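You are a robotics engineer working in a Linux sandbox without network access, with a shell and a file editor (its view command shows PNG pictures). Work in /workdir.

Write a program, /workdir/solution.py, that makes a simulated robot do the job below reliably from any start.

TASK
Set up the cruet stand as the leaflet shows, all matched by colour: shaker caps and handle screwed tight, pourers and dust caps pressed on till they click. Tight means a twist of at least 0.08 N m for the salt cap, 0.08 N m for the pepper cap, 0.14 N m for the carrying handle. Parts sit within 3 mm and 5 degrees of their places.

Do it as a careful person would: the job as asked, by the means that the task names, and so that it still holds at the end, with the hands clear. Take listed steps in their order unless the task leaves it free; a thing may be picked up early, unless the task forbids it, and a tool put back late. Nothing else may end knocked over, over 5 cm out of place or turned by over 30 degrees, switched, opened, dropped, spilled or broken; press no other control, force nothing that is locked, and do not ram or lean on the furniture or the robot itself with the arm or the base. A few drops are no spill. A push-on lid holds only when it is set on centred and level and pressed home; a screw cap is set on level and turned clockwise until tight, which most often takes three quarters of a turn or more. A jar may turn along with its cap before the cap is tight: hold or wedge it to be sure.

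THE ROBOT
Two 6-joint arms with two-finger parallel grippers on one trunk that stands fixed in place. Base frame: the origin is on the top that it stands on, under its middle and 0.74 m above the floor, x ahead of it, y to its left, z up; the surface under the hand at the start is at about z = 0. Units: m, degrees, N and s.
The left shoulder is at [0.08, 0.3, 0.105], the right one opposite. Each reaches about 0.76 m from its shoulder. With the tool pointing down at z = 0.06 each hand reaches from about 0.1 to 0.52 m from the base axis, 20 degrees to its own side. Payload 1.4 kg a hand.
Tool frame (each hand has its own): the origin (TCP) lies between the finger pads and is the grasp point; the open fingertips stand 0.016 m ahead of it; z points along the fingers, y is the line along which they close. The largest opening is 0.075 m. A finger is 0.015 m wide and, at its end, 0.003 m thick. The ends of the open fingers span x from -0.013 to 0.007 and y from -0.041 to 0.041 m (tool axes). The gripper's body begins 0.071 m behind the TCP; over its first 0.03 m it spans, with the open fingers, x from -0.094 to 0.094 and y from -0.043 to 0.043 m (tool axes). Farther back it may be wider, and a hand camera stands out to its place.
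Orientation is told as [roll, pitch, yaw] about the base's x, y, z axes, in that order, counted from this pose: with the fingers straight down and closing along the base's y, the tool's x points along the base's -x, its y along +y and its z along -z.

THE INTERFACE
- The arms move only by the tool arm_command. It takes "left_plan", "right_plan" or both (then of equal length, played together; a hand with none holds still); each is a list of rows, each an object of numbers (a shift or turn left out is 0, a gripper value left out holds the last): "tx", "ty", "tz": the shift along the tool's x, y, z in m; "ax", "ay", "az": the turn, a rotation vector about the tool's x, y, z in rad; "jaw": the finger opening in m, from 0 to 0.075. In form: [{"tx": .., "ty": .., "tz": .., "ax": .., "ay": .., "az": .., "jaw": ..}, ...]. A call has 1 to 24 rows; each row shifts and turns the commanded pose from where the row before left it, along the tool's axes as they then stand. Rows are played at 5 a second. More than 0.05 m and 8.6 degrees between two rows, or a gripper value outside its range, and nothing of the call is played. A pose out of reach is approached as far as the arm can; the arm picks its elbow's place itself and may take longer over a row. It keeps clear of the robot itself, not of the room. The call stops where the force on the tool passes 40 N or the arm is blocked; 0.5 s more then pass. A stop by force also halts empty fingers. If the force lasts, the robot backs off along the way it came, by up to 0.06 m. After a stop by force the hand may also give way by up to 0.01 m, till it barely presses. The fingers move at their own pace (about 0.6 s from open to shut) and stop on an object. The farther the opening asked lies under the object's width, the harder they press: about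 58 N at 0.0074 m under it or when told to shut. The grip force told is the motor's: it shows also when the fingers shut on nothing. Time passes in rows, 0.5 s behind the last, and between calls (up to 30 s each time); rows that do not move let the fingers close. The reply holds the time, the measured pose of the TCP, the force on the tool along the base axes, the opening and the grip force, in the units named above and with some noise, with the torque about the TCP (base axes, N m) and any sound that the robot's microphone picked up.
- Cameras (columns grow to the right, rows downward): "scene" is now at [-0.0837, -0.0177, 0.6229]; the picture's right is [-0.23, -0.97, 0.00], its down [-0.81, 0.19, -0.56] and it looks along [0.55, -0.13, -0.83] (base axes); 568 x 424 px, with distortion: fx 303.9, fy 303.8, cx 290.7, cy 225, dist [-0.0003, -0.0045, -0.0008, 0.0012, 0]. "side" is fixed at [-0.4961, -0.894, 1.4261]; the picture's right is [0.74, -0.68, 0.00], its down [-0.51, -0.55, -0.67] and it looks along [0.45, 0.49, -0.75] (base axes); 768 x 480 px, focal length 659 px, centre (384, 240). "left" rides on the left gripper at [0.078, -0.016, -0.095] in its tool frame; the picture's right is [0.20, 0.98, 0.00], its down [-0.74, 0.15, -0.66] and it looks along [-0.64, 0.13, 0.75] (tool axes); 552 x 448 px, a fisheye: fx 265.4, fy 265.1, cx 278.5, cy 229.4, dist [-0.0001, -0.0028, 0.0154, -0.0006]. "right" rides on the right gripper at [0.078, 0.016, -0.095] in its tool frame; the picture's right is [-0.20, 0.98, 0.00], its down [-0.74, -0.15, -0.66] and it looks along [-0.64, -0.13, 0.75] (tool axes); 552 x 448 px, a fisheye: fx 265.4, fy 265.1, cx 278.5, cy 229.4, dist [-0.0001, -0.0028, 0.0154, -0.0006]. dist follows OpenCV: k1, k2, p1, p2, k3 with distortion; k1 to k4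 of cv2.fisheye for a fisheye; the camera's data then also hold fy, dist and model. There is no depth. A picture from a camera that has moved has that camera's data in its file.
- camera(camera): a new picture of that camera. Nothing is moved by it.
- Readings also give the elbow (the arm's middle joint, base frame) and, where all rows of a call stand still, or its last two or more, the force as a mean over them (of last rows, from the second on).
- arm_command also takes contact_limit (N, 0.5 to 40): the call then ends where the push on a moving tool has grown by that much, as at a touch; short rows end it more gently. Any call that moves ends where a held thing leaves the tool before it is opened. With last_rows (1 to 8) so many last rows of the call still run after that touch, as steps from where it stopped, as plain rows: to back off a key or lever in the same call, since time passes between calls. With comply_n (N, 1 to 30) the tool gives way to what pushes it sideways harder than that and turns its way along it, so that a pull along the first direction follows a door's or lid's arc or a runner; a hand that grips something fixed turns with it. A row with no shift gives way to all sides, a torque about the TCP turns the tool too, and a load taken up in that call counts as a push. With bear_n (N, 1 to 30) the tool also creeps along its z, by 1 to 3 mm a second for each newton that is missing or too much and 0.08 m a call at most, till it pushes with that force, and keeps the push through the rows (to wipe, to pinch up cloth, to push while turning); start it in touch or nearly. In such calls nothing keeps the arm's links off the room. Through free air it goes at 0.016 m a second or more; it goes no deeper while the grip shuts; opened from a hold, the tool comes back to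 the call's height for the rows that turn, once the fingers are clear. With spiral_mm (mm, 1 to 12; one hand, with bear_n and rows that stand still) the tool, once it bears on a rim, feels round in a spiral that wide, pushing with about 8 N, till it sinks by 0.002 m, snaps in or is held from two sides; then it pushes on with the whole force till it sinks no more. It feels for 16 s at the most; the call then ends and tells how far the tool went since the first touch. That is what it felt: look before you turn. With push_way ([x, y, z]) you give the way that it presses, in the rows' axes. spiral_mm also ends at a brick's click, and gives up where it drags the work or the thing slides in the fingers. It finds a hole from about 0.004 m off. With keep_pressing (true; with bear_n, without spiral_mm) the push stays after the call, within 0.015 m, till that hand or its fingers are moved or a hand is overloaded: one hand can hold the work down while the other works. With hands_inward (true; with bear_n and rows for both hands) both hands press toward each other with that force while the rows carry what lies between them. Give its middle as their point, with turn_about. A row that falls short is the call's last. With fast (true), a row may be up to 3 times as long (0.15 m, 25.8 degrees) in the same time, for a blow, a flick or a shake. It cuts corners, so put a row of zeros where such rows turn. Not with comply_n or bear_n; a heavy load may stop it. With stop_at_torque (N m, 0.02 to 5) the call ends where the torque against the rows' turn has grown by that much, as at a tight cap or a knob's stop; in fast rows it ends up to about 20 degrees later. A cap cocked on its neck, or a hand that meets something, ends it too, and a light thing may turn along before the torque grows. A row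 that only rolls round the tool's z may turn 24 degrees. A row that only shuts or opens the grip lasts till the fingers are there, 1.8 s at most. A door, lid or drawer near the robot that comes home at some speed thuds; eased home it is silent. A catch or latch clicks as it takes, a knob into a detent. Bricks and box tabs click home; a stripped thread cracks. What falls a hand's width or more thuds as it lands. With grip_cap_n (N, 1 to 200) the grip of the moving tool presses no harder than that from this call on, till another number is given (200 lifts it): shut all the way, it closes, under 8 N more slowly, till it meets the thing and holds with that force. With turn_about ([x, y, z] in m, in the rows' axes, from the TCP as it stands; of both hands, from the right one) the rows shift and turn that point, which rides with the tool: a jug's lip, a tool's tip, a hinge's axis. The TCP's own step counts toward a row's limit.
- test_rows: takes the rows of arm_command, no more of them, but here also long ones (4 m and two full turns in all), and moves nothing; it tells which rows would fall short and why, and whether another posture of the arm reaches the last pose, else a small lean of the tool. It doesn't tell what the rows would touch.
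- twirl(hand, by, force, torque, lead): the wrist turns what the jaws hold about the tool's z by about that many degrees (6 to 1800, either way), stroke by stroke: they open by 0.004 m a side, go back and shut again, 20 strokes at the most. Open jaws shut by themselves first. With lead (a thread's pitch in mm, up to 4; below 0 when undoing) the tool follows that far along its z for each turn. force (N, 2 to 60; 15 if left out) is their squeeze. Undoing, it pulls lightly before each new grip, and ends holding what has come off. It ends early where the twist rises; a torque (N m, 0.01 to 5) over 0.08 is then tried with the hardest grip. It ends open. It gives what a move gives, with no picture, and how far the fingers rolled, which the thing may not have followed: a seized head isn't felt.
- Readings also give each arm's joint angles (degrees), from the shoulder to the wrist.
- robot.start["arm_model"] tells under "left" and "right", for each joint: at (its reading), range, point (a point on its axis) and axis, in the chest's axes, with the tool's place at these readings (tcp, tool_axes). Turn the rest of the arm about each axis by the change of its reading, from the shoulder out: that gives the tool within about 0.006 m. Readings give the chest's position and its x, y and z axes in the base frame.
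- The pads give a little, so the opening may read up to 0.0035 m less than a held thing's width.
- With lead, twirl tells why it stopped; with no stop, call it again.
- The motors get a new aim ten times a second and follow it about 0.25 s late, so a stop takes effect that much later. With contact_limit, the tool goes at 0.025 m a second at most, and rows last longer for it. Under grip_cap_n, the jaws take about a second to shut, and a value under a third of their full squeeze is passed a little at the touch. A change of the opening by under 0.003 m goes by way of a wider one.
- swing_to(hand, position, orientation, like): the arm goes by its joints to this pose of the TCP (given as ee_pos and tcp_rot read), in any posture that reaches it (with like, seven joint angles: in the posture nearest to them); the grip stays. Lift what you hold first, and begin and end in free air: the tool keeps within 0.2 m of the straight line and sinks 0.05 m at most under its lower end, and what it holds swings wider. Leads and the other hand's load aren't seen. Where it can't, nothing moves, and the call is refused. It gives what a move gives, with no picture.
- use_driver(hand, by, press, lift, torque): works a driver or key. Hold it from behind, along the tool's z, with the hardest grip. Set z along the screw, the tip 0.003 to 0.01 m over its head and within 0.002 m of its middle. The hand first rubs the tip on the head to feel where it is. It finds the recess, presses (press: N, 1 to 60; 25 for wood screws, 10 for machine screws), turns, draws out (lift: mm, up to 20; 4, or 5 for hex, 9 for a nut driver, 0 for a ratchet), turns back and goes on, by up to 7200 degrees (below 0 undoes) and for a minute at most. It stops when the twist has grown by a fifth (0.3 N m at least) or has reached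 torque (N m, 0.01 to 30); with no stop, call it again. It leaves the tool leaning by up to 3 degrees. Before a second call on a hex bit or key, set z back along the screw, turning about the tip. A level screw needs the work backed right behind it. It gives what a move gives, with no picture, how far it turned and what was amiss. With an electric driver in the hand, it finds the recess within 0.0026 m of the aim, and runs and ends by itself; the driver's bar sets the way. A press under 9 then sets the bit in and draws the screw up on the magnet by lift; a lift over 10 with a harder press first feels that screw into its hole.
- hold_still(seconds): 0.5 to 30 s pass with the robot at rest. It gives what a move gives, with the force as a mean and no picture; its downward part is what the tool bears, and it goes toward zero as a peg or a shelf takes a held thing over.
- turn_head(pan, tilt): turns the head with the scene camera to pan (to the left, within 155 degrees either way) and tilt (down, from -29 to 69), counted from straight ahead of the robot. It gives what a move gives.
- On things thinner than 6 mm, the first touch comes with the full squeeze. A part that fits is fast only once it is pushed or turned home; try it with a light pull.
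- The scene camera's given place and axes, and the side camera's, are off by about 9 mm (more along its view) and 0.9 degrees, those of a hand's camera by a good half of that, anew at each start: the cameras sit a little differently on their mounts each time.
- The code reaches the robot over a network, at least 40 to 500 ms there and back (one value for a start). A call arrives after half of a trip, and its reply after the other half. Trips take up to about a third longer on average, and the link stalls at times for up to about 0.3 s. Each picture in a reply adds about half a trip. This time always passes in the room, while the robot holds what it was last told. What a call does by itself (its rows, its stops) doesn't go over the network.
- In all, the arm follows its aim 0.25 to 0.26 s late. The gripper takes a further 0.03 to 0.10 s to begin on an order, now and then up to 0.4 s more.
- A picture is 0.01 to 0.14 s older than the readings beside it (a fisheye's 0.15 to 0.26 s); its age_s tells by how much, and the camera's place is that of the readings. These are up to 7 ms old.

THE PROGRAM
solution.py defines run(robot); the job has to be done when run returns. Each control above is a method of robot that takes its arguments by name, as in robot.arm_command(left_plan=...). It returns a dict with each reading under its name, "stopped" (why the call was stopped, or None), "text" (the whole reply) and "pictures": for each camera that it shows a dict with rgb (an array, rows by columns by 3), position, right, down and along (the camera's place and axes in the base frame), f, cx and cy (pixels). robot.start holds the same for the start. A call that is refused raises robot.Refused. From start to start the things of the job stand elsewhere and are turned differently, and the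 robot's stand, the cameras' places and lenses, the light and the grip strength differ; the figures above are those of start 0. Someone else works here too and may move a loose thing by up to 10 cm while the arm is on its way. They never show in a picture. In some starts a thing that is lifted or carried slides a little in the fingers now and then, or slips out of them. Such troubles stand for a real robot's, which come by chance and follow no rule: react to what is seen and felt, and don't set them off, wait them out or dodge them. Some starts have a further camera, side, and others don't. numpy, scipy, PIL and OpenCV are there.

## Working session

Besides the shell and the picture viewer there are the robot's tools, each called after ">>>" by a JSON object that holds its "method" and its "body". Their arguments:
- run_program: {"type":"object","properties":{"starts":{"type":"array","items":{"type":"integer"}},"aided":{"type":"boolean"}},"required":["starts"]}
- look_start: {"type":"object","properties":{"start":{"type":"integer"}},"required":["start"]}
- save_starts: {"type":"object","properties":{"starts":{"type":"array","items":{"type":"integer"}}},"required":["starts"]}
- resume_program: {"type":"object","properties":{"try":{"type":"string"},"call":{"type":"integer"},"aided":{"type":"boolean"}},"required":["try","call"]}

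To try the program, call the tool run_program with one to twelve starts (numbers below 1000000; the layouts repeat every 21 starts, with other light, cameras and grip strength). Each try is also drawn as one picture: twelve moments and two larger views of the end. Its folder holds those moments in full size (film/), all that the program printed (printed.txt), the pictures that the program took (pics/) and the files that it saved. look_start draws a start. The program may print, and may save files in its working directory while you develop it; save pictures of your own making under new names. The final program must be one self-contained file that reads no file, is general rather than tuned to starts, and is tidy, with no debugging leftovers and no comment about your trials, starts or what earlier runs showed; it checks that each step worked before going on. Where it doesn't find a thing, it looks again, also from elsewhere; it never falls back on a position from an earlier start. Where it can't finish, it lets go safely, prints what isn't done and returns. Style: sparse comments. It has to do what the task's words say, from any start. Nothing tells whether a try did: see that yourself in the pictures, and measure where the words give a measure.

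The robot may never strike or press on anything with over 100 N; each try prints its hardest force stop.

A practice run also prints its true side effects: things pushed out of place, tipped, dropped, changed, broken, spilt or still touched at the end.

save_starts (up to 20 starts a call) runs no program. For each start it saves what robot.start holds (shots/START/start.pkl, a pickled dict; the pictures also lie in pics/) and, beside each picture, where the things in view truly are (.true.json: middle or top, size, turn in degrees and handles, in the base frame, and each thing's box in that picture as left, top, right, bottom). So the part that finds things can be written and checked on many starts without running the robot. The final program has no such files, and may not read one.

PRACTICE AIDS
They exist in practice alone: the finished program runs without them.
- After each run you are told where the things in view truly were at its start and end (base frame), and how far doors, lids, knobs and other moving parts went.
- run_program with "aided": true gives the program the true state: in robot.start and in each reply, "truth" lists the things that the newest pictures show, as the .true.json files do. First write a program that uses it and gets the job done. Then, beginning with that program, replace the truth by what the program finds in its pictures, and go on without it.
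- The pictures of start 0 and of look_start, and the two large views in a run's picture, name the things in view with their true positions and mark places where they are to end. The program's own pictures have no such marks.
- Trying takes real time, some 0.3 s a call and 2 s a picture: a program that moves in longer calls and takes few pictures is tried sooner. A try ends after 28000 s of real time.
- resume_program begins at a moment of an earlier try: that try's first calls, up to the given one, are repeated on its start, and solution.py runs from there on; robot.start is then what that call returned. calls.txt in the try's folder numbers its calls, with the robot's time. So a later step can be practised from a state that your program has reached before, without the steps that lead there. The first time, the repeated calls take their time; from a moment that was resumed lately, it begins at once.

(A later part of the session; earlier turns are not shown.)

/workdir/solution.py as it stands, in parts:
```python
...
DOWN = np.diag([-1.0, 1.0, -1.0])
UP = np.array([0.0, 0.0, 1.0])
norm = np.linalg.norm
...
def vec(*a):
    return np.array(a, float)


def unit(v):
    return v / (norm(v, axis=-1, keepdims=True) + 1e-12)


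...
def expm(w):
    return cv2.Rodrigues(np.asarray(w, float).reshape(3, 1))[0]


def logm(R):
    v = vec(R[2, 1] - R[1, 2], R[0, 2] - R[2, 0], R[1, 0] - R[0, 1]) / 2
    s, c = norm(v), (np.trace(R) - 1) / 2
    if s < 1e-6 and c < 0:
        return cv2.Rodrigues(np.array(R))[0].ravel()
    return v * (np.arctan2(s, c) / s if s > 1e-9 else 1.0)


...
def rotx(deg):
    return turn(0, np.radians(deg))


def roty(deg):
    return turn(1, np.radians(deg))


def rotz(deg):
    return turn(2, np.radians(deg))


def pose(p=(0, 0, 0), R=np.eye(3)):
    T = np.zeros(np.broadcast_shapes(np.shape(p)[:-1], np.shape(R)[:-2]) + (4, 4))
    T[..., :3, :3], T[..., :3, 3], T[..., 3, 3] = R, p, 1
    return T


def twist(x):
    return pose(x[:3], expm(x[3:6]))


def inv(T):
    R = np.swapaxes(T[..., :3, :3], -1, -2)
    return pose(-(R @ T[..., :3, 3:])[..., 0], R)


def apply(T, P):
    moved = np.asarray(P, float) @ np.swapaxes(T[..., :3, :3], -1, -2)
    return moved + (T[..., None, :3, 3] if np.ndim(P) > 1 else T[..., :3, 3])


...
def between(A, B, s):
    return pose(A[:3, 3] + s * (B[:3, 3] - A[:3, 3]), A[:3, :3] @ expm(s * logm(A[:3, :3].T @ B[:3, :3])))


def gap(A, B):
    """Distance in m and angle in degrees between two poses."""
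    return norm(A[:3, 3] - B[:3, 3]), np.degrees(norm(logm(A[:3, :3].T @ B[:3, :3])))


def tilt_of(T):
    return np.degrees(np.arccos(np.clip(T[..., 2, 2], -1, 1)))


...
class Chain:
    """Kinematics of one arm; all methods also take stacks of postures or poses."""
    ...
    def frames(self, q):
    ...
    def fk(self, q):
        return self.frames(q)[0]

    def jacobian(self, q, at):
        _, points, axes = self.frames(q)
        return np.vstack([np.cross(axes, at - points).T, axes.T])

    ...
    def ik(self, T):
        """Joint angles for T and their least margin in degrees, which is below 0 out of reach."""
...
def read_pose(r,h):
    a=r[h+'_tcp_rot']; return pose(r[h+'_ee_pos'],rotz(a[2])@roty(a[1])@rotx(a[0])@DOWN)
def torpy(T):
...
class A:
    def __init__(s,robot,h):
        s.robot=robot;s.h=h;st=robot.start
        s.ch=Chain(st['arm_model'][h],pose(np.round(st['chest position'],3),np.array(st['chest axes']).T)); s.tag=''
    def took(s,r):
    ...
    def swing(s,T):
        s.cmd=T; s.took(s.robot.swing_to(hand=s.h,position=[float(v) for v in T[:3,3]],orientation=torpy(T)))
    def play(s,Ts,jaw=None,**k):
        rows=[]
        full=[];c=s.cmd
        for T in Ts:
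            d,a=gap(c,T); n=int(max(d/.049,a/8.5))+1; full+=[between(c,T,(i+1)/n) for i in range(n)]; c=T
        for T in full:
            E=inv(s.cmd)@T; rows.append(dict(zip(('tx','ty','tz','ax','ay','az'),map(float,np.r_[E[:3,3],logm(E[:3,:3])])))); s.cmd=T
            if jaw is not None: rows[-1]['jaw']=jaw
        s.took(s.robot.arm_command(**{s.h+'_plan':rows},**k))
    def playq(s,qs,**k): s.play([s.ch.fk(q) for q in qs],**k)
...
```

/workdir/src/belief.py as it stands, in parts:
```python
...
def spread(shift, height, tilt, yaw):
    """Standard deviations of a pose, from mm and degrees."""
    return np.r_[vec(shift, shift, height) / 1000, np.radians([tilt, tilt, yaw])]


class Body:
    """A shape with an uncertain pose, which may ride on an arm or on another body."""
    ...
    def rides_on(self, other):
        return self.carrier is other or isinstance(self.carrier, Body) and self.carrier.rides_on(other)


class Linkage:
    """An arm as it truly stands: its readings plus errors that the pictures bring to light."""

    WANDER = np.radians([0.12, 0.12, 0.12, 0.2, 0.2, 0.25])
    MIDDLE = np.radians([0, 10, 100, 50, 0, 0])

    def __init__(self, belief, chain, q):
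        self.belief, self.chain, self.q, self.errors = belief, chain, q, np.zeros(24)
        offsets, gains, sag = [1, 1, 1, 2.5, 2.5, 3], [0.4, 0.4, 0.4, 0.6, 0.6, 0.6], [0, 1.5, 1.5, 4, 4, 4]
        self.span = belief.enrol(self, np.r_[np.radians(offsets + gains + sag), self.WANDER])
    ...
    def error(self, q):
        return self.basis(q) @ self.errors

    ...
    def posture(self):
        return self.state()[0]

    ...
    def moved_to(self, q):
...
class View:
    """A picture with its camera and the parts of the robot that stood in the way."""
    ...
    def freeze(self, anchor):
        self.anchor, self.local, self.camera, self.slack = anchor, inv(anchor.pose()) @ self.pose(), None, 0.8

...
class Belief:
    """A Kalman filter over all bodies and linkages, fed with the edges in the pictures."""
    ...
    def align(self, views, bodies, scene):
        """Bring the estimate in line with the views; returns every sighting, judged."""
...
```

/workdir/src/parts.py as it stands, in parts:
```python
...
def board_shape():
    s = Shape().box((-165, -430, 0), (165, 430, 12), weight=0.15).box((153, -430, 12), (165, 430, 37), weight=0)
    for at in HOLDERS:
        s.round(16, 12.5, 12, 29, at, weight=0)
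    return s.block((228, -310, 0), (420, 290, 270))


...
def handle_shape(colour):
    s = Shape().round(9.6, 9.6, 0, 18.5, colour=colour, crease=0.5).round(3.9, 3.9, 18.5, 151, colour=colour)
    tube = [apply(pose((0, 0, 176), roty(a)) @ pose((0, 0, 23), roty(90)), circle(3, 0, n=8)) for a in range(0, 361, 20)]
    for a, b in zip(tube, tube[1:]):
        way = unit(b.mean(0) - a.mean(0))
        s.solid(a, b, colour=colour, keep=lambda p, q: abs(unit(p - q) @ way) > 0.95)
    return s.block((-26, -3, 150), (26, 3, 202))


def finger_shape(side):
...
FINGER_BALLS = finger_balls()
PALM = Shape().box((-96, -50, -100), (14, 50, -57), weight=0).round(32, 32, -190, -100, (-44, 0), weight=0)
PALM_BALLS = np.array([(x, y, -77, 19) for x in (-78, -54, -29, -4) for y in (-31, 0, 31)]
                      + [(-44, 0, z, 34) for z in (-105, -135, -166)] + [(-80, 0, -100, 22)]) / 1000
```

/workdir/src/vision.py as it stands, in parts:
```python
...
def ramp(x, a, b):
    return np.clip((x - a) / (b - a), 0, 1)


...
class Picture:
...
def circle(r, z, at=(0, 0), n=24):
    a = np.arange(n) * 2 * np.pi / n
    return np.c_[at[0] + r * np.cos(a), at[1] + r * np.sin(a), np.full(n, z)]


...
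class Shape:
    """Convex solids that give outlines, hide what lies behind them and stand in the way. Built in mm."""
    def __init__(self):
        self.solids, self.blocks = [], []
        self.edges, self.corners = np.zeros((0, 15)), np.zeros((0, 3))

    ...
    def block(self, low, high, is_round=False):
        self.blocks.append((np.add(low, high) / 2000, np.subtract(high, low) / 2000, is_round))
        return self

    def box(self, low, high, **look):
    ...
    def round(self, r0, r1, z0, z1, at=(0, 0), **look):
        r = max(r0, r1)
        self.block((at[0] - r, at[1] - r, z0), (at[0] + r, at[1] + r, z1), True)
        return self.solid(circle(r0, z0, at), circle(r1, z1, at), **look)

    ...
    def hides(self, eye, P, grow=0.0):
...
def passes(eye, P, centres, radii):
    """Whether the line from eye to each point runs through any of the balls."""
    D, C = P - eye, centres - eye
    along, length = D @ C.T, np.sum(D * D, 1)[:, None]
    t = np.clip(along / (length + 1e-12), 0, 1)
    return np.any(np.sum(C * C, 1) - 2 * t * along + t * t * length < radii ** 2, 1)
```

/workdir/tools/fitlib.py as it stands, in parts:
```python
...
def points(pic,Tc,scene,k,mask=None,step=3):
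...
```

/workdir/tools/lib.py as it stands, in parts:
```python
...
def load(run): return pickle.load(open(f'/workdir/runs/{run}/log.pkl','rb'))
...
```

```bash
cd /workdir && python - <<'EOF'
s=open('src/parts.py').read()
s=s.replace("return s.block((-26, -3, 150), (26, 3, 202))","return s.block((-26, -26, 153), (26, 26, 202), True)")
s+='''ROOM = Shape().block((-2000, -2000, -500), (2000, 2000, 0)).block((-75, -55, 0), (35, 55, 700), True)
PEDESTAL = Shape().block((-55, -55, -105), (55, 55, 45), True).block((-40, -100, -105), (40, 100, -99))
'''
open('src/parts.py','w').write(s)
EOF
cat > src/arm.py <<'EOF'


# ---- Moving an arm

class Trouble(Exception):
    pass


def read_pose(reply, side):
    roll, pitch, yaw = reply[side + '_tcp_rot']
    return pose(reply[side + '_ee_pos'], rotz(yaw) @ roty(pitch) @ rotx(roll) @ DOWN)


class Arm(Linkage):
    OPEN = 0.075
    STIFFNESS = vec(80, 80, 80, 10, 10, 10)
    DRAG = np.radians([0.35, 0.85, 0.85, 0.85, 0.65, 0.6])
    SAG = np.radians([0, -0.15, -0.1, 0, 0, 0])

    def __init__(self, bench, side):
        start = bench.robot.start
        chest = pose(start['chest position'], np.array(start['chest axes']).T)
        chain = Chain(start['arm_model'][side], chest)
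        super().__init__(bench.belief, chain, chain.ik(read_pose(start, side))[0])
        self.bench, self.side, self.width = bench, side, start[side + '_width']
        self.outward = np.sign(chain.foot[1])
        self.aim, self.load, self.weight = None, None, 0.0
        self.camera = Body(self.belief)
        mount = inv(read_pose(start, side)) @ Picture(start['pictures'][side]).given
        self.camera.put(self.pose() @ mount, spread(4, 4, 0.35, 0.35), self)
        self.fingers = [Body(self.belief, finger_shape(sign), 'finger') for sign in (1, -1)]
        self.take(start)

    def take(self, reply):
        self.moved_to(self.chain.ik(read_pose(reply, self.side))[0])
        self.width = reply[self.side + '_width']
        for finger, sign in zip(self.fingers, (1, -1)):
            finger.carrier, finger.local = self, pose((0, sign * self.width / 2, 0))

    def hand_balls(self, jaw):
        finger = FINGER_BALLS + (0, jaw / 2, 0, 0)
        lens, root = self.camera.local[:3, 3] - 0.011 * self.camera.local[:3, 2], vec(-0.015, 0, -0.125)
        stalk = [(*(root + s * (lens - root)), 0.008) for s in (0.2, 0.35, 0.5, 0.65, 0.8)]
        return np.vstack([finger, finger * (1, -1, 1, 1), PALM_BALLS, stalk, (*lens, 0.019)])

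    def link_balls(self, q):
        _, p, axes = self.chain.frames(q)
        back = unit(np.cross(p[..., 3, :] - p[..., 2, :], axes[..., 2, :]))
        centres = [p[..., 1, :] + s * (p[..., 2, :] - p[..., 1, :]) for s in (0.2, 0.4, 0.6, 0.8, 1)]
        centres += [p[..., 2, :] + s * (p[..., 3, :] - p[..., 2, :]) + 0.05 * (1 - s) * back for s in (0.17, 0.34, 0.5, 0.67, 0.84, 1)]
        centres += [(p[..., 3, :] + p[..., 4, :]) / 2 - 0.035 * axes[..., 4, :], p[..., 4, :] - 0.05 * axes[..., 4, :]]
        return np.stack(centres, -2), vec(45, 42, 42, 48, 55, 50, 42, 40, 38, 38, 44, 34, 34) / 1000

    def balls(self):
        hand, (centres, radii) = self.hand_balls(self.width), self.link_balls(self.posture())
        return np.vstack([np.c_[apply(self.pose(), hand[:, :3]), hand[:, 3]], np.c_[centres, radii]])

    def call(self, name, **arguments):
        reply = self.bench.call(name, **arguments)
        if reply['stopped']:
            self.aim = None
        return reply

    def anchor(self):
        """Rows count from the commanded pose, which only a swing sets to a known value."""
        T = self.chain.fk(self.q + self.bias(self.q))
        R = T[:3, :3] @ DOWN
        angles = np.degrees([np.arctan2(R[2, 1], R[2, 2]), -np.arcsin(R[2, 0]), np.arctan2(R[1, 0], R[0, 0])])
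        try:
            self.bench.call('swing_to', hand=self.side, position=T[:3, 3].tolist(), orientation=angles.tolist())
        except self.bench.robot.Refused:
            T = self.chain.fk(self.q)
        self.aim = T

    def play(self, commands, jaw=None, **options):
        if self.aim is None:
            self.anchor()
        rows = []
        for T in self.chain.fk(np.array(commands)):
            distance, angle = gap(self.aim, T)
            for left in range(int(max(distance / 0.049, angle / 8.5)) + 1, 0, -1):
                step = between(self.aim, T, 1 / left)
                E = inv(self.aim) @ step
                rows.append(dict(zip(('tx', 'ty', 'tz', 'ax', 'ay', 'az'), np.r_[E[:3, 3], logm(E[:3, :3])].tolist())))
                self.aim = step
        if jaw is not None:
            rows[0]['jaw'] = float(np.clip(jaw, 0, self.OPEN))
        for k in range(0, len(rows), 24):
            reply = self.call('arm_command', **{self.side + '_plan': rows[k:k + 24]}, **options)
            if reply['stopped']:
                break
        return reply

    def bias(self, q, push=0.0, at=None):
        """How far the joints must be commanded ahead to bear the load and to press down with push at a tool point."""
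        T = self.chain.fk(q)
        torque = np.zeros(6)
        if self.load:
            torque += self.weight * self.chain.jacobian(q, apply(T @ self.load.local, self.load.shape.middle))[2]
        if push:
            torque -= push * self.chain.jacobian(q, apply(T, at))[2]
        return self.SAG + torque / self.STIFFNESS

    def commands(self, postures, push=0.0, at=None):
        readings = np.array([q - self.error(q) for q in postures])
        moving = np.clip(np.diff([self.q, *readings], axis=0) / np.radians(0.15), -1, 1)
        return [q + self.DRAG * m + self.bias(q, push, at) for q, m in zip(readings, moving)]

    def pace(self, path, speed):
        """The path cut into rows, gently started and ended."""
        T = self.chain.fk(path)
        steps = [max(gap(a, b)[0] / 0.04, gap(a, b)[1] / 7, np.degrees(np.abs(d).max()) / 10) for a, b, d in zip(T, T[1:], np.diff(path, axis=0))]
        done = np.r_[0, np.cumsum(steps)] + 1e-9 * np.arange(len(path))
        count = int(done[-1] / speed) + 3
        rate = np.minimum(np.minimum(np.arange(count), np.arange(count)[::-1]) + 1, 3) / 3
        return np.stack([np.interp(np.cumsum(rate) / rate.sum() * done[-1], done, joint) for joint in path.T], 1)

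    def follow(self, paths, speed=1.0, jaw=None, push=0.0, at=None, **options):
        commands = self.commands(np.vstack([self.pace(path, speed) for path in paths]), push, at)
        return self.play(commands + commands[-1:], jaw, **options)

    def line(self, goal, start=None):
        start = self.pose() if start is None else start
        path, margins = self.chain.ik(np.array([between(start, goal, s) for s in np.linspace(0, 1, 9)]))
        if margins[1:].min() < min(0.3, margins[0]):
            raise Trouble(f'the {self.side} hand cannot reach there')
        return path

    def glide(self, goal, speed=0.3, **options):
        return self.follow([self.line(goal)], speed, **options)

    def relax(self, jaw=None, rows=1, **options):
        return self.play([self.q + self.bias(self.q)] * rows, jaw, **options)

    def settle(self, goal, at, tolerance=0.0005):
        """Work the joints past their friction until the tool point at is level with where the goal posture has it."""
        goal = goal - self.error(goal)
        J = self.chain.jacobian(goal, apply(self.chain.fk(goal), at))
        way = np.where(J[2] > 0, -1.0, 1.0)
        lag, moving, wanted = way * self.DRAG, np.ones(6, bool), goal
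        for _ in range(9):
            rest = self.q + self.bias(self.q)
            end = np.where(moving, wanted + self.bias(goal) + lag, rest)
            back = np.where(moving, wanted + self.bias(goal) - way * (self.DRAG + np.radians(0.8)), rest)
            self.play([back] * 3 + [back + (end - back) * s for s in (1 / 3, 2 / 3, 1)])
            lag = lag + 0.6 * moving * (wanted - self.q)
            miss = (goal - self.q) * (1, 0, 1, 1, 1, 1)
            off = J[:2] @ miss
            if np.degrees(norm(J[3:] @ miss)) > 1.2:
                moving, wanted = np.ones(6, bool), goal
            elif norm(off) < tolerance:
                break
            else:
                fix = np.zeros(6)
                fix[3:5] = np.linalg.lstsq(J[:2, 3:5], off, rcond=0.1)[0]
                moving, wanted = np.abs(fix) * norm(J[:2], axis=0) > 0.6 * tolerance, self.q + fix
            tolerance *= 1.07
        return norm(off)
EOF
cat > src/bench.py <<'EOF'


# ---- The robot at its table: looking, and finding free ways

class Bench:
    CEILING = 0.235

    def __init__(self, robot):
        self.robot, self.belief, self.arms = robot, Belief(), []
        self.arms = [Arm(self, side) for side in ('left', 'right')]
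        self.head = Body(self.belief)
        self.board = Body(self.belief, board_shape(), 'board')
        self.things, self.views = [], []
        self.keep_high = True
        self.random = np.random.default_rng(0)

    def call(self, name, **arguments):
        reply = getattr(self.robot, name)(**arguments)
        for arm in self.arms:
            arm.take(reply)
        return reply

    def other(self, arm):
        return self.arms[arm is self.arms[0]]

    def scene(self):
        return [body for body in [self.board] + self.things if body.local is not None]

    def turn_head(self, pan, tilt):
        self.call('turn_head', pan=pan, tilt=tilt)
        self.head.local = None

    def view(self, arm=None):
        """A new picture from a hand's camera or, without an arm, from the head's."""
        name = arm.side if arm else 'scene'
        picture = Picture(self.robot.camera(camera=name)['pictures'][name])
        if not arm and self.head.local is None:
            self.head.put(picture.given, spread(7, 8, 0.7, 0.7))
        shapes = [(PALM, a.pose()) for a in self.arms] + [(f.shape, f.pose()) for a in self.arms for f in a.fingers]
        balls = []
        for a in self.arms:
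            rest = a.balls()[2 * len(FINGER_BALLS) + len(PALM_BALLS):]
            balls += [rest[6:] if a is arm else rest + (0, 0, 0, 0.002), [(*(a.chain.foot - (0, 0, z)), 0.058) for z in (0, 0.06)]]
        return View(picture, arm.camera if arm else self.head, shapes, np.vstack(balls))

    def look(self, *cameras):
        """Take pictures, correct the estimate by them and keep them for searches."""
        views = [self.view(arm) for arm in cameras]
        sightings = self.belief.align(views, self.scene(), self.scene())
        self.keep(views)
        return sightings

    def keep(self, views):
        for view in views:
            view.freeze(self.board)
        self.views = (self.views + views)[-8:]

    def clearance(self, arm, q, jaw, moved=(), spare=(), others=True, load=True):
        """Least distance of the arm at each posture from everything, and the same with some grace for what may be near."""
        hand, (links, link_radii), T = arm.hand_balls(jaw), arm.link_balls(q), arm.chain.fk(q)
        if arm.load and load:
            hand = np.vstack([np.c_[apply(arm.load.local, arm.load.skin), np.zeros(len(arm.load.skin))], hand])
        P = np.concatenate([apply(T, hand[:, :3]), links], 1)
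        radii = np.r_[hand[:, 3], link_radii]
        hard = P[..., 2] - radii - (self.CEILING if self.keep_high else 0)
        soft = hard + 0.012
        poses = dict(moved)
        obstacles = [(b.shape, poses.get(b, b.pose()), b in spare or b is self.board) for b in self.scene() if b in poses or not b.rides_on(arm)]
        obstacles += [(MAST, np.eye(4), False)] + [(PEDESTAL, pose(a.chain.foot), False) for a in self.arms]
        for shape, M, near in obstacles:
            L = (P - M[:3, 3]) @ M[:3, :3]
            close = np.all((L > shape.low - 0.03 - radii[:, None]) & (L < shape.high + 0.03 + radii[:, None]), -1)
            if shape is PEDESTAL and np.allclose(M[:3, 3], arm.chain.foot):
                close[:, len(hand):] = False
            d = shape.distance(L[close]) - np.broadcast_to(radii, close.shape)[close]
            hard[close], soft[close] = np.minimum(hard[close], d), np.minimum(soft[close], d + 0.008 * near)
        rest = [(P[:, :len(hand):3], radii[:len(hand):3], links[:, :8], link_radii[:8]),
                (P[:, len(hand) - 1:len(hand)], radii[len(hand) - 1:len(hand)], links[:, :9], link_radii[:9])]
        if others:
            balls = self.other(arm).balls()
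            big = radii > 0.0065
            balls = np.vstack([balls[:2 * len(FINGER_BALLS):5], balls[2 * len(FINGER_BALLS):]])
            some = big | (np.arange(len(radii)) % 4 == 0)
            rest.append((P[:, some], radii[some] + 0.012, balls[None, :, :3], balls[:, 3]))
        apart = np.min([ball_gap(*pair) for pair in rest], 0)
        return np.minimum(hard.min(1), apart).clip(max=0.03), np.minimum(soft.min(1), apart).clip(max=0.03)

    def exits(self, arm, q):
        """Postures above and behind q, by which a way may leave it or reach it."""
        T = arm.chain.fk(q)
        back = unit((arm.chain.foot - T[:3, 3]) * (1, 1, 0))
        found = [q]
        for rise in (0.03, 0.06, 0.1, 0.15, 0.2):
            for retreat in (0, 0.06, 0.12):
                turns = np.array([expm(np.cross(UP, back) * np.radians(a)) for a in (0, 8, 16, 25, 40)])
                options, margins = arm.chain.ik(pose(T[:3, 3] + rise * UP + retreat * back, turns @ T[:3, :3]))
                found += list(options[margins > 2][:1])
        return found

    def route(self, arm, goal, jaw):
        """The shortest of a set of ways to the goal posture that keeps clear of everything."""
        start = arm.posture()
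        ends = np.array([start, goal])
        tips, room = arm.chain.fk(ends)[:, :3, 3], self.clearance(arm, ends, jaw)[0]
        most_tilt = 180 if not arm.load else tilt_of(arm.chain.fk(ends) @ arm.load.local).max() + 27
        known = {}

        def leg(a, b):
            key = a.tobytes(), b.tobytes()
            if key not in known:
                path = np.linspace(a, b, 3 + int(np.abs(b - a) @ vec(0.5, 0.5, 0.5, 0.3, 0.2, 0.12) / 0.012))
                T = arm.chain.fk(path)
                away = norm(T[:, None, :3, 3] - tips, axis=2) + 0.1 * np.abs(path[:, None] - ends).max(2)
                need = np.minimum((np.minimum(room, 0.012) - 0.002 + 0.2 * away).min(1), 0.02)
                lack = (need - self.clearance(arm, path, jaw)[0]).max()
                known[key] = path, lack + (bool(arm.load) and tilt_of(T @ arm.load.local).max() > most_tilt)
            return known[key]

        def length(stops):
            T = arm.chain.fk(np.array(stops))
            return norm(np.diff(T[:, :3, 3], axis=0), axis=1).sum() + 0.05 * np.abs(np.diff(stops, axis=0)).sum() + 0.03 * len(stops)

        outs = [a for a in self.exits(arm, start) if a is start or leg(start, a)[1] <= 0]
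        ins = [b for b in self.exits(arm, goal) if b is goal or leg(b, goal)[1] <= 0]
        highs = [np.r_[pan, np.radians([-25, 85, 75]), (start[4:] + goal[4:]) * share] for pan in (start[0], goal[0], (start[0] + goal[0]) / 2) for share in (0, 0.5)]
        for middles in ([[]], [[h] for h in highs] + [[highs[0], highs[2]]]):
            ways = [[start] + [a] * (a is not start) + middle + [b] * (b is not goal) + [goal] for a in outs for b in ins for middle in middles]
            for stops in sorted(ways, key=length):
                if all(leg(a, b)[1] <= 0 for a, b in zip(stops, stops[1:])):
                    return [leg(a, b)[0] for a, b in zip(stops, stops[1:])]
        return None

    def travel(self, arm, goal, jaw=None):
        width = arm.width if jaw is None else max(jaw, arm.width)
        paths = self.route(arm, goal, width)
        if paths is None and not self.parked(self.other(arm)):
            self.park(self.other(arm))
            paths = self.route(arm, goal, width)
        if paths is None:
            raise Trouble(f'the {arm.side} arm finds no free way')
        if arm.follow(paths, 0.7 if arm.load else 1.0, jaw)['stopped'] and not arm.load:
            raise Trouble(f'the {arm.side} arm was stopped on its way')

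    def rest_posture(self, arm):
        return np.radians([20 * arm.outward, -32, 78, 92, 0, 0])

    def parked(self, arm):
        return np.degrees(np.abs(arm.posture() - self.rest_posture(arm)).max()) < 8

    def park(self, arm):
        if not self.parked(arm):
            paths = self.route(arm, self.rest_posture(arm), arm.width)
            if paths is None:
                raise Trouble(f'the {arm.side} arm finds no way back')
            arm.follow(paths)

    def viewpoint(self, arm, points, distance, elevation, across=None, unlike=()):
        """A posture from which the hand's camera sees the points, about that far and that steeply."""
        n, target, random = 6000, points.mean(0), self.random
        far = distance * random.uniform(0.85, 1.7, n)
        steep, around = np.clip(elevation + random.normal(0, 15, n), 8, 88), random.uniform(0, 360, n)
        pixel = random.uniform((-30, -16), (30, 30), (n, 2))
        R = rotz(around) @ roty(90 + steep) @ rotz(random.uniform(0, 360, n))
        T = pose(target - R[..., 2] * far[:, None], R @ roty(-pixel[:, 0]) @ rotx(-pixel[:, 1])) @ inv(arm.camera.local)
        q, margins = arm.chain.ik(T)
        cost = 2.5 * np.log(far / distance) + np.abs(steep - elevation) / 35 + norm(pixel, axis=1) / 80 + 0.15 * np.abs(q - arm.posture()).sum(1)
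        if across is not None:
            cost += 2.5 * (unit(R[:, :2, 2]) @ unit(across[:2])) ** 2
        for eye in unlike:
            cost += 2 * ramp(R[..., 2] @ unit(target - eye), 0.75, 1)
        order = np.flatnonzero(margins > 5)
        order = order[np.argsort(cost[order])][:300]
        order = order[self.clearance(arm, q[order], arm.OPEN)[0] > 0.015]
        other = self.other(arm)
        shapes = [(b.shape, b.pose()) for b in self.scene() + other.fingers] + [(PALM, other.pose())]
        best, least = None, np.inf
        for i in order[:60]:
            if cost[i] >= least:
                break
            eye = (T[i] @ arm.camera.local)[:3, 3]
            rest = other.balls()[2 * len(FINGER_BALLS) + len(PALM_BALLS):]
            hidden = passes(eye, points, rest[:, :3], rest[:, 3])
            own = [(f.shape, T[i] @ pose((0, sign * arm.OPEN / 2, 0)), 0.004) for f, sign in zip(arm.fingers, (1, -1))] + [(PALM, T[i], 0.003)]
            for shape, M, grow in own + [(s, M, 0) for s, M in shapes if norm(apply(M, s.middle) - target) > 0.03 + s.radius * 0.5 or s is PALM]:
                hidden |= shape.hides(apply(inv(M), eye), apply(inv(M), points), grow)
            if cost[i] + 5 * hidden.mean() < least:
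                best, least = q[i], cost[i] + 5 * hidden.mean()
        return best

    def peer(self, arm, points, distance, elevation, **wishes):
        q = self.viewpoint(arm, points, distance, elevation, **wishes)
        if q is not None:
            self.travel(arm, q, arm.OPEN)
        return q is not None


def ball_gap(A, a, B, b):
    square = np.sum(A * A, -1)[:, :, None] + np.sum(B * B, -1)[:, None] - 2 * A @ np.swapaxes(B, 1, 2)
    return (np.sqrt(np.maximum(square, 0)) - a[:, None] - b).min((1, 2))


def around(point, radius, height=0.0):
    return point + np.vstack([circle(radius, z, n=6) for z in (-height, height)] + [np.zeros(3)])
EOF
python - <<'EOF'
s=open('/workdir/src/parts.py').read()
s=s.replace("ROOM = Shape().block((-2000, -2000, -500), (2000, 2000, 0)).block((-75, -55, 0), (35, 55, 700), True)","MAST = Shape().block((-75, -55, 0), (35, 55, 700), True)")
open('/workdir/src/parts.py','w').write(s)
s=open('/workdir/src/vision.py').read()
s=s.replace("""        self.solids, self.blocks = [], []
""","""        self.solids, self.blocks, self.low, self.high = [], [], np.inf, -np.inf
""").replace("""np.subtract(high, low) / 2000, is_round))
""","""np.subtract(high, low) / 2000, is_round))
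        self.low, self.high = np.minimum(self.low, np.divide(low, 1000)), np.maximum(self.high, np.divide(high, 1000))
""")
open('/workdir/src/vision.py','w').write(s)
EOF
cat > src/dev.py <<'EOF'


# ---- development only
import pickle, time, traceback


class Logged:
    def __init__(s, robot):
        s.r = robot; s.start = robot.start; s.Refused = robot.Refused; s.log = [('start', {}, robot.start)]; s.truth = {}; s.note(robot.start); s.t = 0

    def note(s, r):
        for t in r.get('truth', []): s.truth[t['name']] = t
        s.t = r.get('time_s', getattr(s, 't', 0)); s.last = r if 'time_s' in r else s.last

    def __getattr__(s, name):
        def f(**k):
            try:
                r = getattr(s.r, name)(**k)
            except s.Refused as e:
                s.log.append((name, k, {'refused': str(e)})); print('REFUSED', name, e); raise
            s.log.append((name, k, r)); s.note(r)
            return r
        return f

    def save(s):
        out = []
        for n, k, r in s.log:
            r = dict(r)
            if 'pictures' in r: r['pictures'] = {c: dict(p, rgb=cv2.imencode('.png', p['rgb'])[1]) for c, p in r['pictures'].items()}
            out.append((n, k, r))
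        pickle.dump(out, open('log.pkl', 'wb'))


np.set_printoptions(suppress=True, precision=2, linewidth=220)
EOF
cat > src/x3.py <<'EOF'


def run(robot):
    robot = Logged(robot)
    try:
        b = Bench(robot)
        for arm in b.arms:
            view = b.view(arm); view.shapes = []
            b.belief.align([view], arm.fingers, [])
        for arm in b.arms:
            b.park(arm)
        b.turn_head(0, 60); b.view()
        for arm in b.arms:
            o = arm.outward
            for p, d, e in (((.38, .12 * o, .03), .36, 55), ((.3, .4 * o, .03), .36, 60), ((.15, .42 * o, .03), .36, 70)):
                if o > 0 and p[0] < .2: continue
                t = time.time(); ok = b.peer(arm, around(vec(*p), .06), d, e); b.view(arm)
                print(arm.side, ok, np.degrees(arm.q).round(), 'cpu+wait %.1f' % (time.time() - t), robot.t)
            b.park(arm)
        b.turn_head(-35, 66); b.view()
    except Exception:
        traceback.print_exc()
    robot.save()
EOF
cat > build.sh <<'EOF'
#!/bin/sh
cd /workdir/src && for f in "$@"; do cat $f.py; done > /workdir/solution.py
EOF
chmod +x build.sh && ./build.sh geo vision parts belief arm bench dev x3
cat > tools/fake.py <<'EOF'
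"""kinematic stand-in for the robot: checks that planning code runs"""
import sys,pickle
exec(open('/workdir/solution.py').read())
class Fake:
    class Refused(Exception): pass
    def __init__(s,n):
        s.start=pickle.load(open(f'/workdir/shots/{n}/start.pkl','rb')); s.r=dict(s.start,stopped=None); s.T={h:read_pose(s.r,h) for h in('left','right')}
    def out(s):
        for h,T in s.T.items():
            R=T[:3,:3]@DOWN; s.r[h+'_ee_pos']=T[:3,3]; s.r[h+'_tcp_rot']=np.degrees([np.arctan2(R[2,1],R[2,2]),-np.arcsin(R[2,0]),np.arctan2(R[1,0],R[0,0])])
        return dict(s.r)
    def camera(s,camera): return {'pictures':{camera:s.start['pictures'][camera]}}
    def turn_head(s,**k): return s.out()
    def swing_to(s,hand,position,orientation): s.T[hand]=read_pose({'_ee_pos':position,'_tcp_rot':orientation},''); return s.out()
    def arm_command(s,**k):
        for h in s.T:
            for r in k.get(h+'_plan',[]):
                s.T[h]=s.T[h]@twist(vec(*[r.get(a,0) for a in('tx','ty','tz','ax','ay','az')])); s.r['time_s']+=.2; s.r[h+'_width']=r.get('jaw',s.r[h+'_width'])
        return s.out()
import os; os.chdir('/tmp')
for n in sys.argv[1:]: run(Fake(n))
EOF
time python tools/fake.py 0 6; python - <<'EOF'
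import pickle
for s in range(21):
    st=pickle.load(open(f'/workdir/shots/{s}/start.pkl','rb')); print(s,st['left_ee_pos'],st['right_ee_pos'],st['right_tcp_rot'],st['head pan, tilt'])
EOF
```

```text
0 [0.3979, 0.2928, 0.1133] [0.3991, -0.2937, 0.1215] [0.7, 1.0, -0.3] [-13.1, 55.9]
1 [0.3948, 0.2939, 0.1148] [0.398, -0.2939, 0.1214] [0.7, 1.2, -0.6] [-6.8, 62.6]
2 [0.3978, 0.2926, 0.1131] [0.3981, -0.2938, 0.1216] [0.9, 1.1, -0.3] [-18.1, 55.2]
3 [0.399, 0.2936, 0.1218] [0.3976, -0.2954, 0.1294] [0.7, -0.3, -0.7] [-18.9, 46.7]
4 [0.3982, 0.2927, 0.1128] [0.398, -0.2941, 0.1216] [0.6, 1.2, -0.3] [-23.7, 58.1]
5 [0.3983, 0.2935, 0.1125] [0.3976, -0.2939, 0.1214] [0.8, 1.2, -0.6] [-15.8, 57.6]
6 [0.3976, 0.2932, 0.1153] [0.3059, -0.294, 0.1238] [0.7, 1.1, -0.5] [-15.6, 56.2]
7 [0.3979, 0.293, 0.1125] [0.3984, -0.2941, 0.1208] [0.6, 1.2, -0.4] [-14.0, 55.6]
8 [0.3977, 0.2932, 0.1086] [0.3975, -0.2939, 0.1258] [0.9, 0.3, -0.3] [-14.7, 54.8]
9 [0.3973, 0.2945, 0.1185] [0.3985, -0.2943, 0.1215] [0.7, 1.0, -0.3] [-9.6, 51.3]
10 [0.3983, 0.2934, 0.1065] [0.3987, -0.2944, 0.1206] [0.7, 1.1, -0.6] [-6.1, 56.7]
11 [0.3995, 0.2942, 0.1208] [0.3969, -0.2935, 0.1124] [0.7, 0.7, -0.2] [-19.1, 60.6]
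12 [0.3972, 0.293, 0.1173] [0.3976, -0.2937, 0.1247] [0.8, 1.0, -0.3] [-20.1, 60.7]
13 [0.3973, 0.293, 0.1034] [0.3981, -0.2943, 0.1287] [0.8, -0.3, -0.4] [-8.5, 63.5]
14 [0.3977, 0.2931, 0.1128] [0.3986, -0.2945, 0.1219] [0.7, 1.0, -0.4] [-4.4, 59.9]
15 [0.3978, 0.2934, 0.1148] [0.3054, -0.2939, 0.1237] [0.8, 1.1, -0.2] [-19.8, 44.8]
16 [0.3985, 0.2929, 0.1126] [0.3988, -0.2936, 0.1219] [0.8, 0.9, -0.4] [-5.9, 58.4]
17 [0.3059, 0.2944, 0.1162] [0.3986, -0.294, 0.1211] [0.7, 1.1, -0.3] [2.2, 56.2]
18 [0.3973, 0.2938, 0.1151] [0.3982, -0.2936, 0.122] [0.9, 1.0, -0.4] [-7.7, 56.5]
19 [0.3978, 0.2934, 0.1046] [0.3982, -0.294, 0.1209] [0.8, 1.1, -0.4] [-7.1, 48.2]
20 [0.3981, 0.2936, 0.1126] [0.3977, -0.2934, 0.1216] [0.7, 1.2, -0.5] [-10.1, 62.1]Traceback (most recent call last):
  File "<string>", line 1150, in run
  File "<string>", line 1056, in park
Trouble: the left arm finds no way back
Traceback (most recent call last):
  File "<string>", line 1150, in run
  File "<string>", line 1056, in park
Trouble: the left arm finds no way back

real	0m0.714s
user	0m0.807s
sys	0m0.057s
```

```bash
cd /workdir; ls -la . src tools runs; cat build.sh; wc -l src/*.py
```

```text
.:
total 100
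drwxr-xr-x 10 agent agent  4096 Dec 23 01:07 .
drwxr-xr-x 22 root  root   4096 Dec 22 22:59 ..
-rwxr-xr-x  1 agent agent    86 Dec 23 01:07 build.sh
drwxr-xr-x  2 agent agent  4096 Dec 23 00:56 old
drwxr-xr-x  2 agent agent  4096 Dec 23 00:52 out
drwxr-xr-x  2 agent agent  4096 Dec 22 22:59 pics
drwxr-xr-x 11 agent agent  4096 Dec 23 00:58 runs
drwxr-xr-x 42 agent agent  4096 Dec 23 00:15 shots
-rw-r--r--  1 agent agent 52616 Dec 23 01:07 solution.py
drwxr-xr-x  2 agent agent  4096 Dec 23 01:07 src
drwxr-xr-x  3 agent agent  4096 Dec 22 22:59 start0
drwxr-xr-x  2 agent agent  4096 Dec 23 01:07 tools

runs:
total 44
drwxr-xr-x 11 agent agent 4096 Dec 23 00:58 .
drwxr-xr-x 10 agent agent 4096 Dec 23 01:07 ..
drwxr-xr-x  4 agent agent 4096 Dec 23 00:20 003_start0
drwxr-xr-x  4 agent agent 4096 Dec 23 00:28 004_start0
drwxr-xr-x  4 agent agent 4096 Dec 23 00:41 005_start0
drwxr-xr-x  4 agent agent 4096 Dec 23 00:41 005_start1
drwxr-xr-x  4 agent agent 4096 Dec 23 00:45 006_start0
drwxr-xr-x  4 agent agent 4096 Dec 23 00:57 007_start0
drwxr-xr-x  4 agent agent 4096 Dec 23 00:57 007_start1
drwxr-xr-x  4 agent agent 4096 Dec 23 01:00 008_start0
drwxr-xr-x  4 agent agent 4096 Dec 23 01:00 008_start1

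src:
total 92
drwxr-xr-x  2 agent agent  4096 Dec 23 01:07 .
drwxr-xr-x 10 agent agent  4096 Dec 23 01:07 ..
-rw-r--r--  1 agent agent  7810 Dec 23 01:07 arm.py
-rw-r--r--  1 agent agent 13195 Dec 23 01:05 belief.py
-rw-r--r--  1 agent agent 10821 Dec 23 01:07 bench.py
-rw-r--r--  1 agent agent  1125 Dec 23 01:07 dev.py
-rw-r--r--  1 agent agent  5153 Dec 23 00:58 geo.py
-rw-r--r--  1 agent agent  3874 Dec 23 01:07 parts.py
-rw-r--r--  1 agent agent  9785 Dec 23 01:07 vision.py
-rw-r--r--  1 agent agent  1495 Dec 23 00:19 x0.py
-rw-r--r--  1 agent agent  5395 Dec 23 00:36 x1.py
-rw-r--r--  1 agent agent  1425 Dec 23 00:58 x2.py
-rw-r--r--  1 agent agent   853 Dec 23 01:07 x3.py

tools:
total 116
drwxr-xr-x  2 agent agent 4096 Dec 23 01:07 .
drwxr-xr-x 10 agent agent 4096 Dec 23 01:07 ..
-rw-r--r--  1 agent agent  575 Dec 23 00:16 a1.py
-rw-r--r--  1 agent agent 1231 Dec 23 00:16 a2.py
-rw-r--r--  1 agent agent  467 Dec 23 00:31 b1.py
-rw-r--r--  1 agent agent 1911 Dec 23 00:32 b2.py
-rw-r--r--  1 agent agent 2510 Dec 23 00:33 b3.py
-rw-r--r--  1 agent agent  862 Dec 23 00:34 b4.py
-rw-r--r--  1 agent agent 1147 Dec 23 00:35 b5.py
-rw-r--r--  1 agent agent 1273 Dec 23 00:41 b6.py
-rw-r--r--  1 agent agent  532 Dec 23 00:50 c1.py
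-rw-r--r--  1 agent agent 1317 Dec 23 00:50 c2.py
-rw-r--r--  1 agent agent 3726 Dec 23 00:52 c3.py
-rw-r--r--  1 agent agent 1108 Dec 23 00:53 c4.py
-rw-r--r--  1 agent agent 2894 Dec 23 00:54 c5.py
-rw-r--r--  1 agent agent 1385 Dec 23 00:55 c6.py
-rw-r--r--  1 agent agent 1881 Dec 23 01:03 c7.py
-rw-r--r--  1 agent agent 1135 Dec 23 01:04 c8.py
-rw-r--r--  1 agent agent 2037 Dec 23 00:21 cam.py
-rw-r--r--  1 agent agent 1033 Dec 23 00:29 crop.py
-rw-r--r--  1 agent agent 1001 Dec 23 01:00 d1.py
-rw-r--r--  1 agent agent 1827 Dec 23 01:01 e1.py
-rw-r--r--  1 agent agent 1182 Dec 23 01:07 fake.py
-rw-r--r--  1 agent agent 5145 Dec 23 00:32 fitlib.py
-rw-r--r--  1 agent agent 1829 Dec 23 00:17 kin.py
-rw-r--r--  1 agent agent 1272 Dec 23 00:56 lib.py
-rw-r--r--  1 agent agent  411 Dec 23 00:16 m.py
-rw-r--r--  1 agent agent 1036 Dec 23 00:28 sheet.py
#!/bin/sh
cd /workdir/src && for f in "$@"; do cat $f.py; done > /workdir/solution.py
  158 src/arm.py
  300 src/belief.py
  203 src/bench.py
   34 src/dev.py
  160 src/geo.py
   89 src/parts.py
  195 src/vision.py
   33 src/x0.py
  166 src/x1.py
   26 src/x2.py
   23 src/x3.py
 1387 total
```

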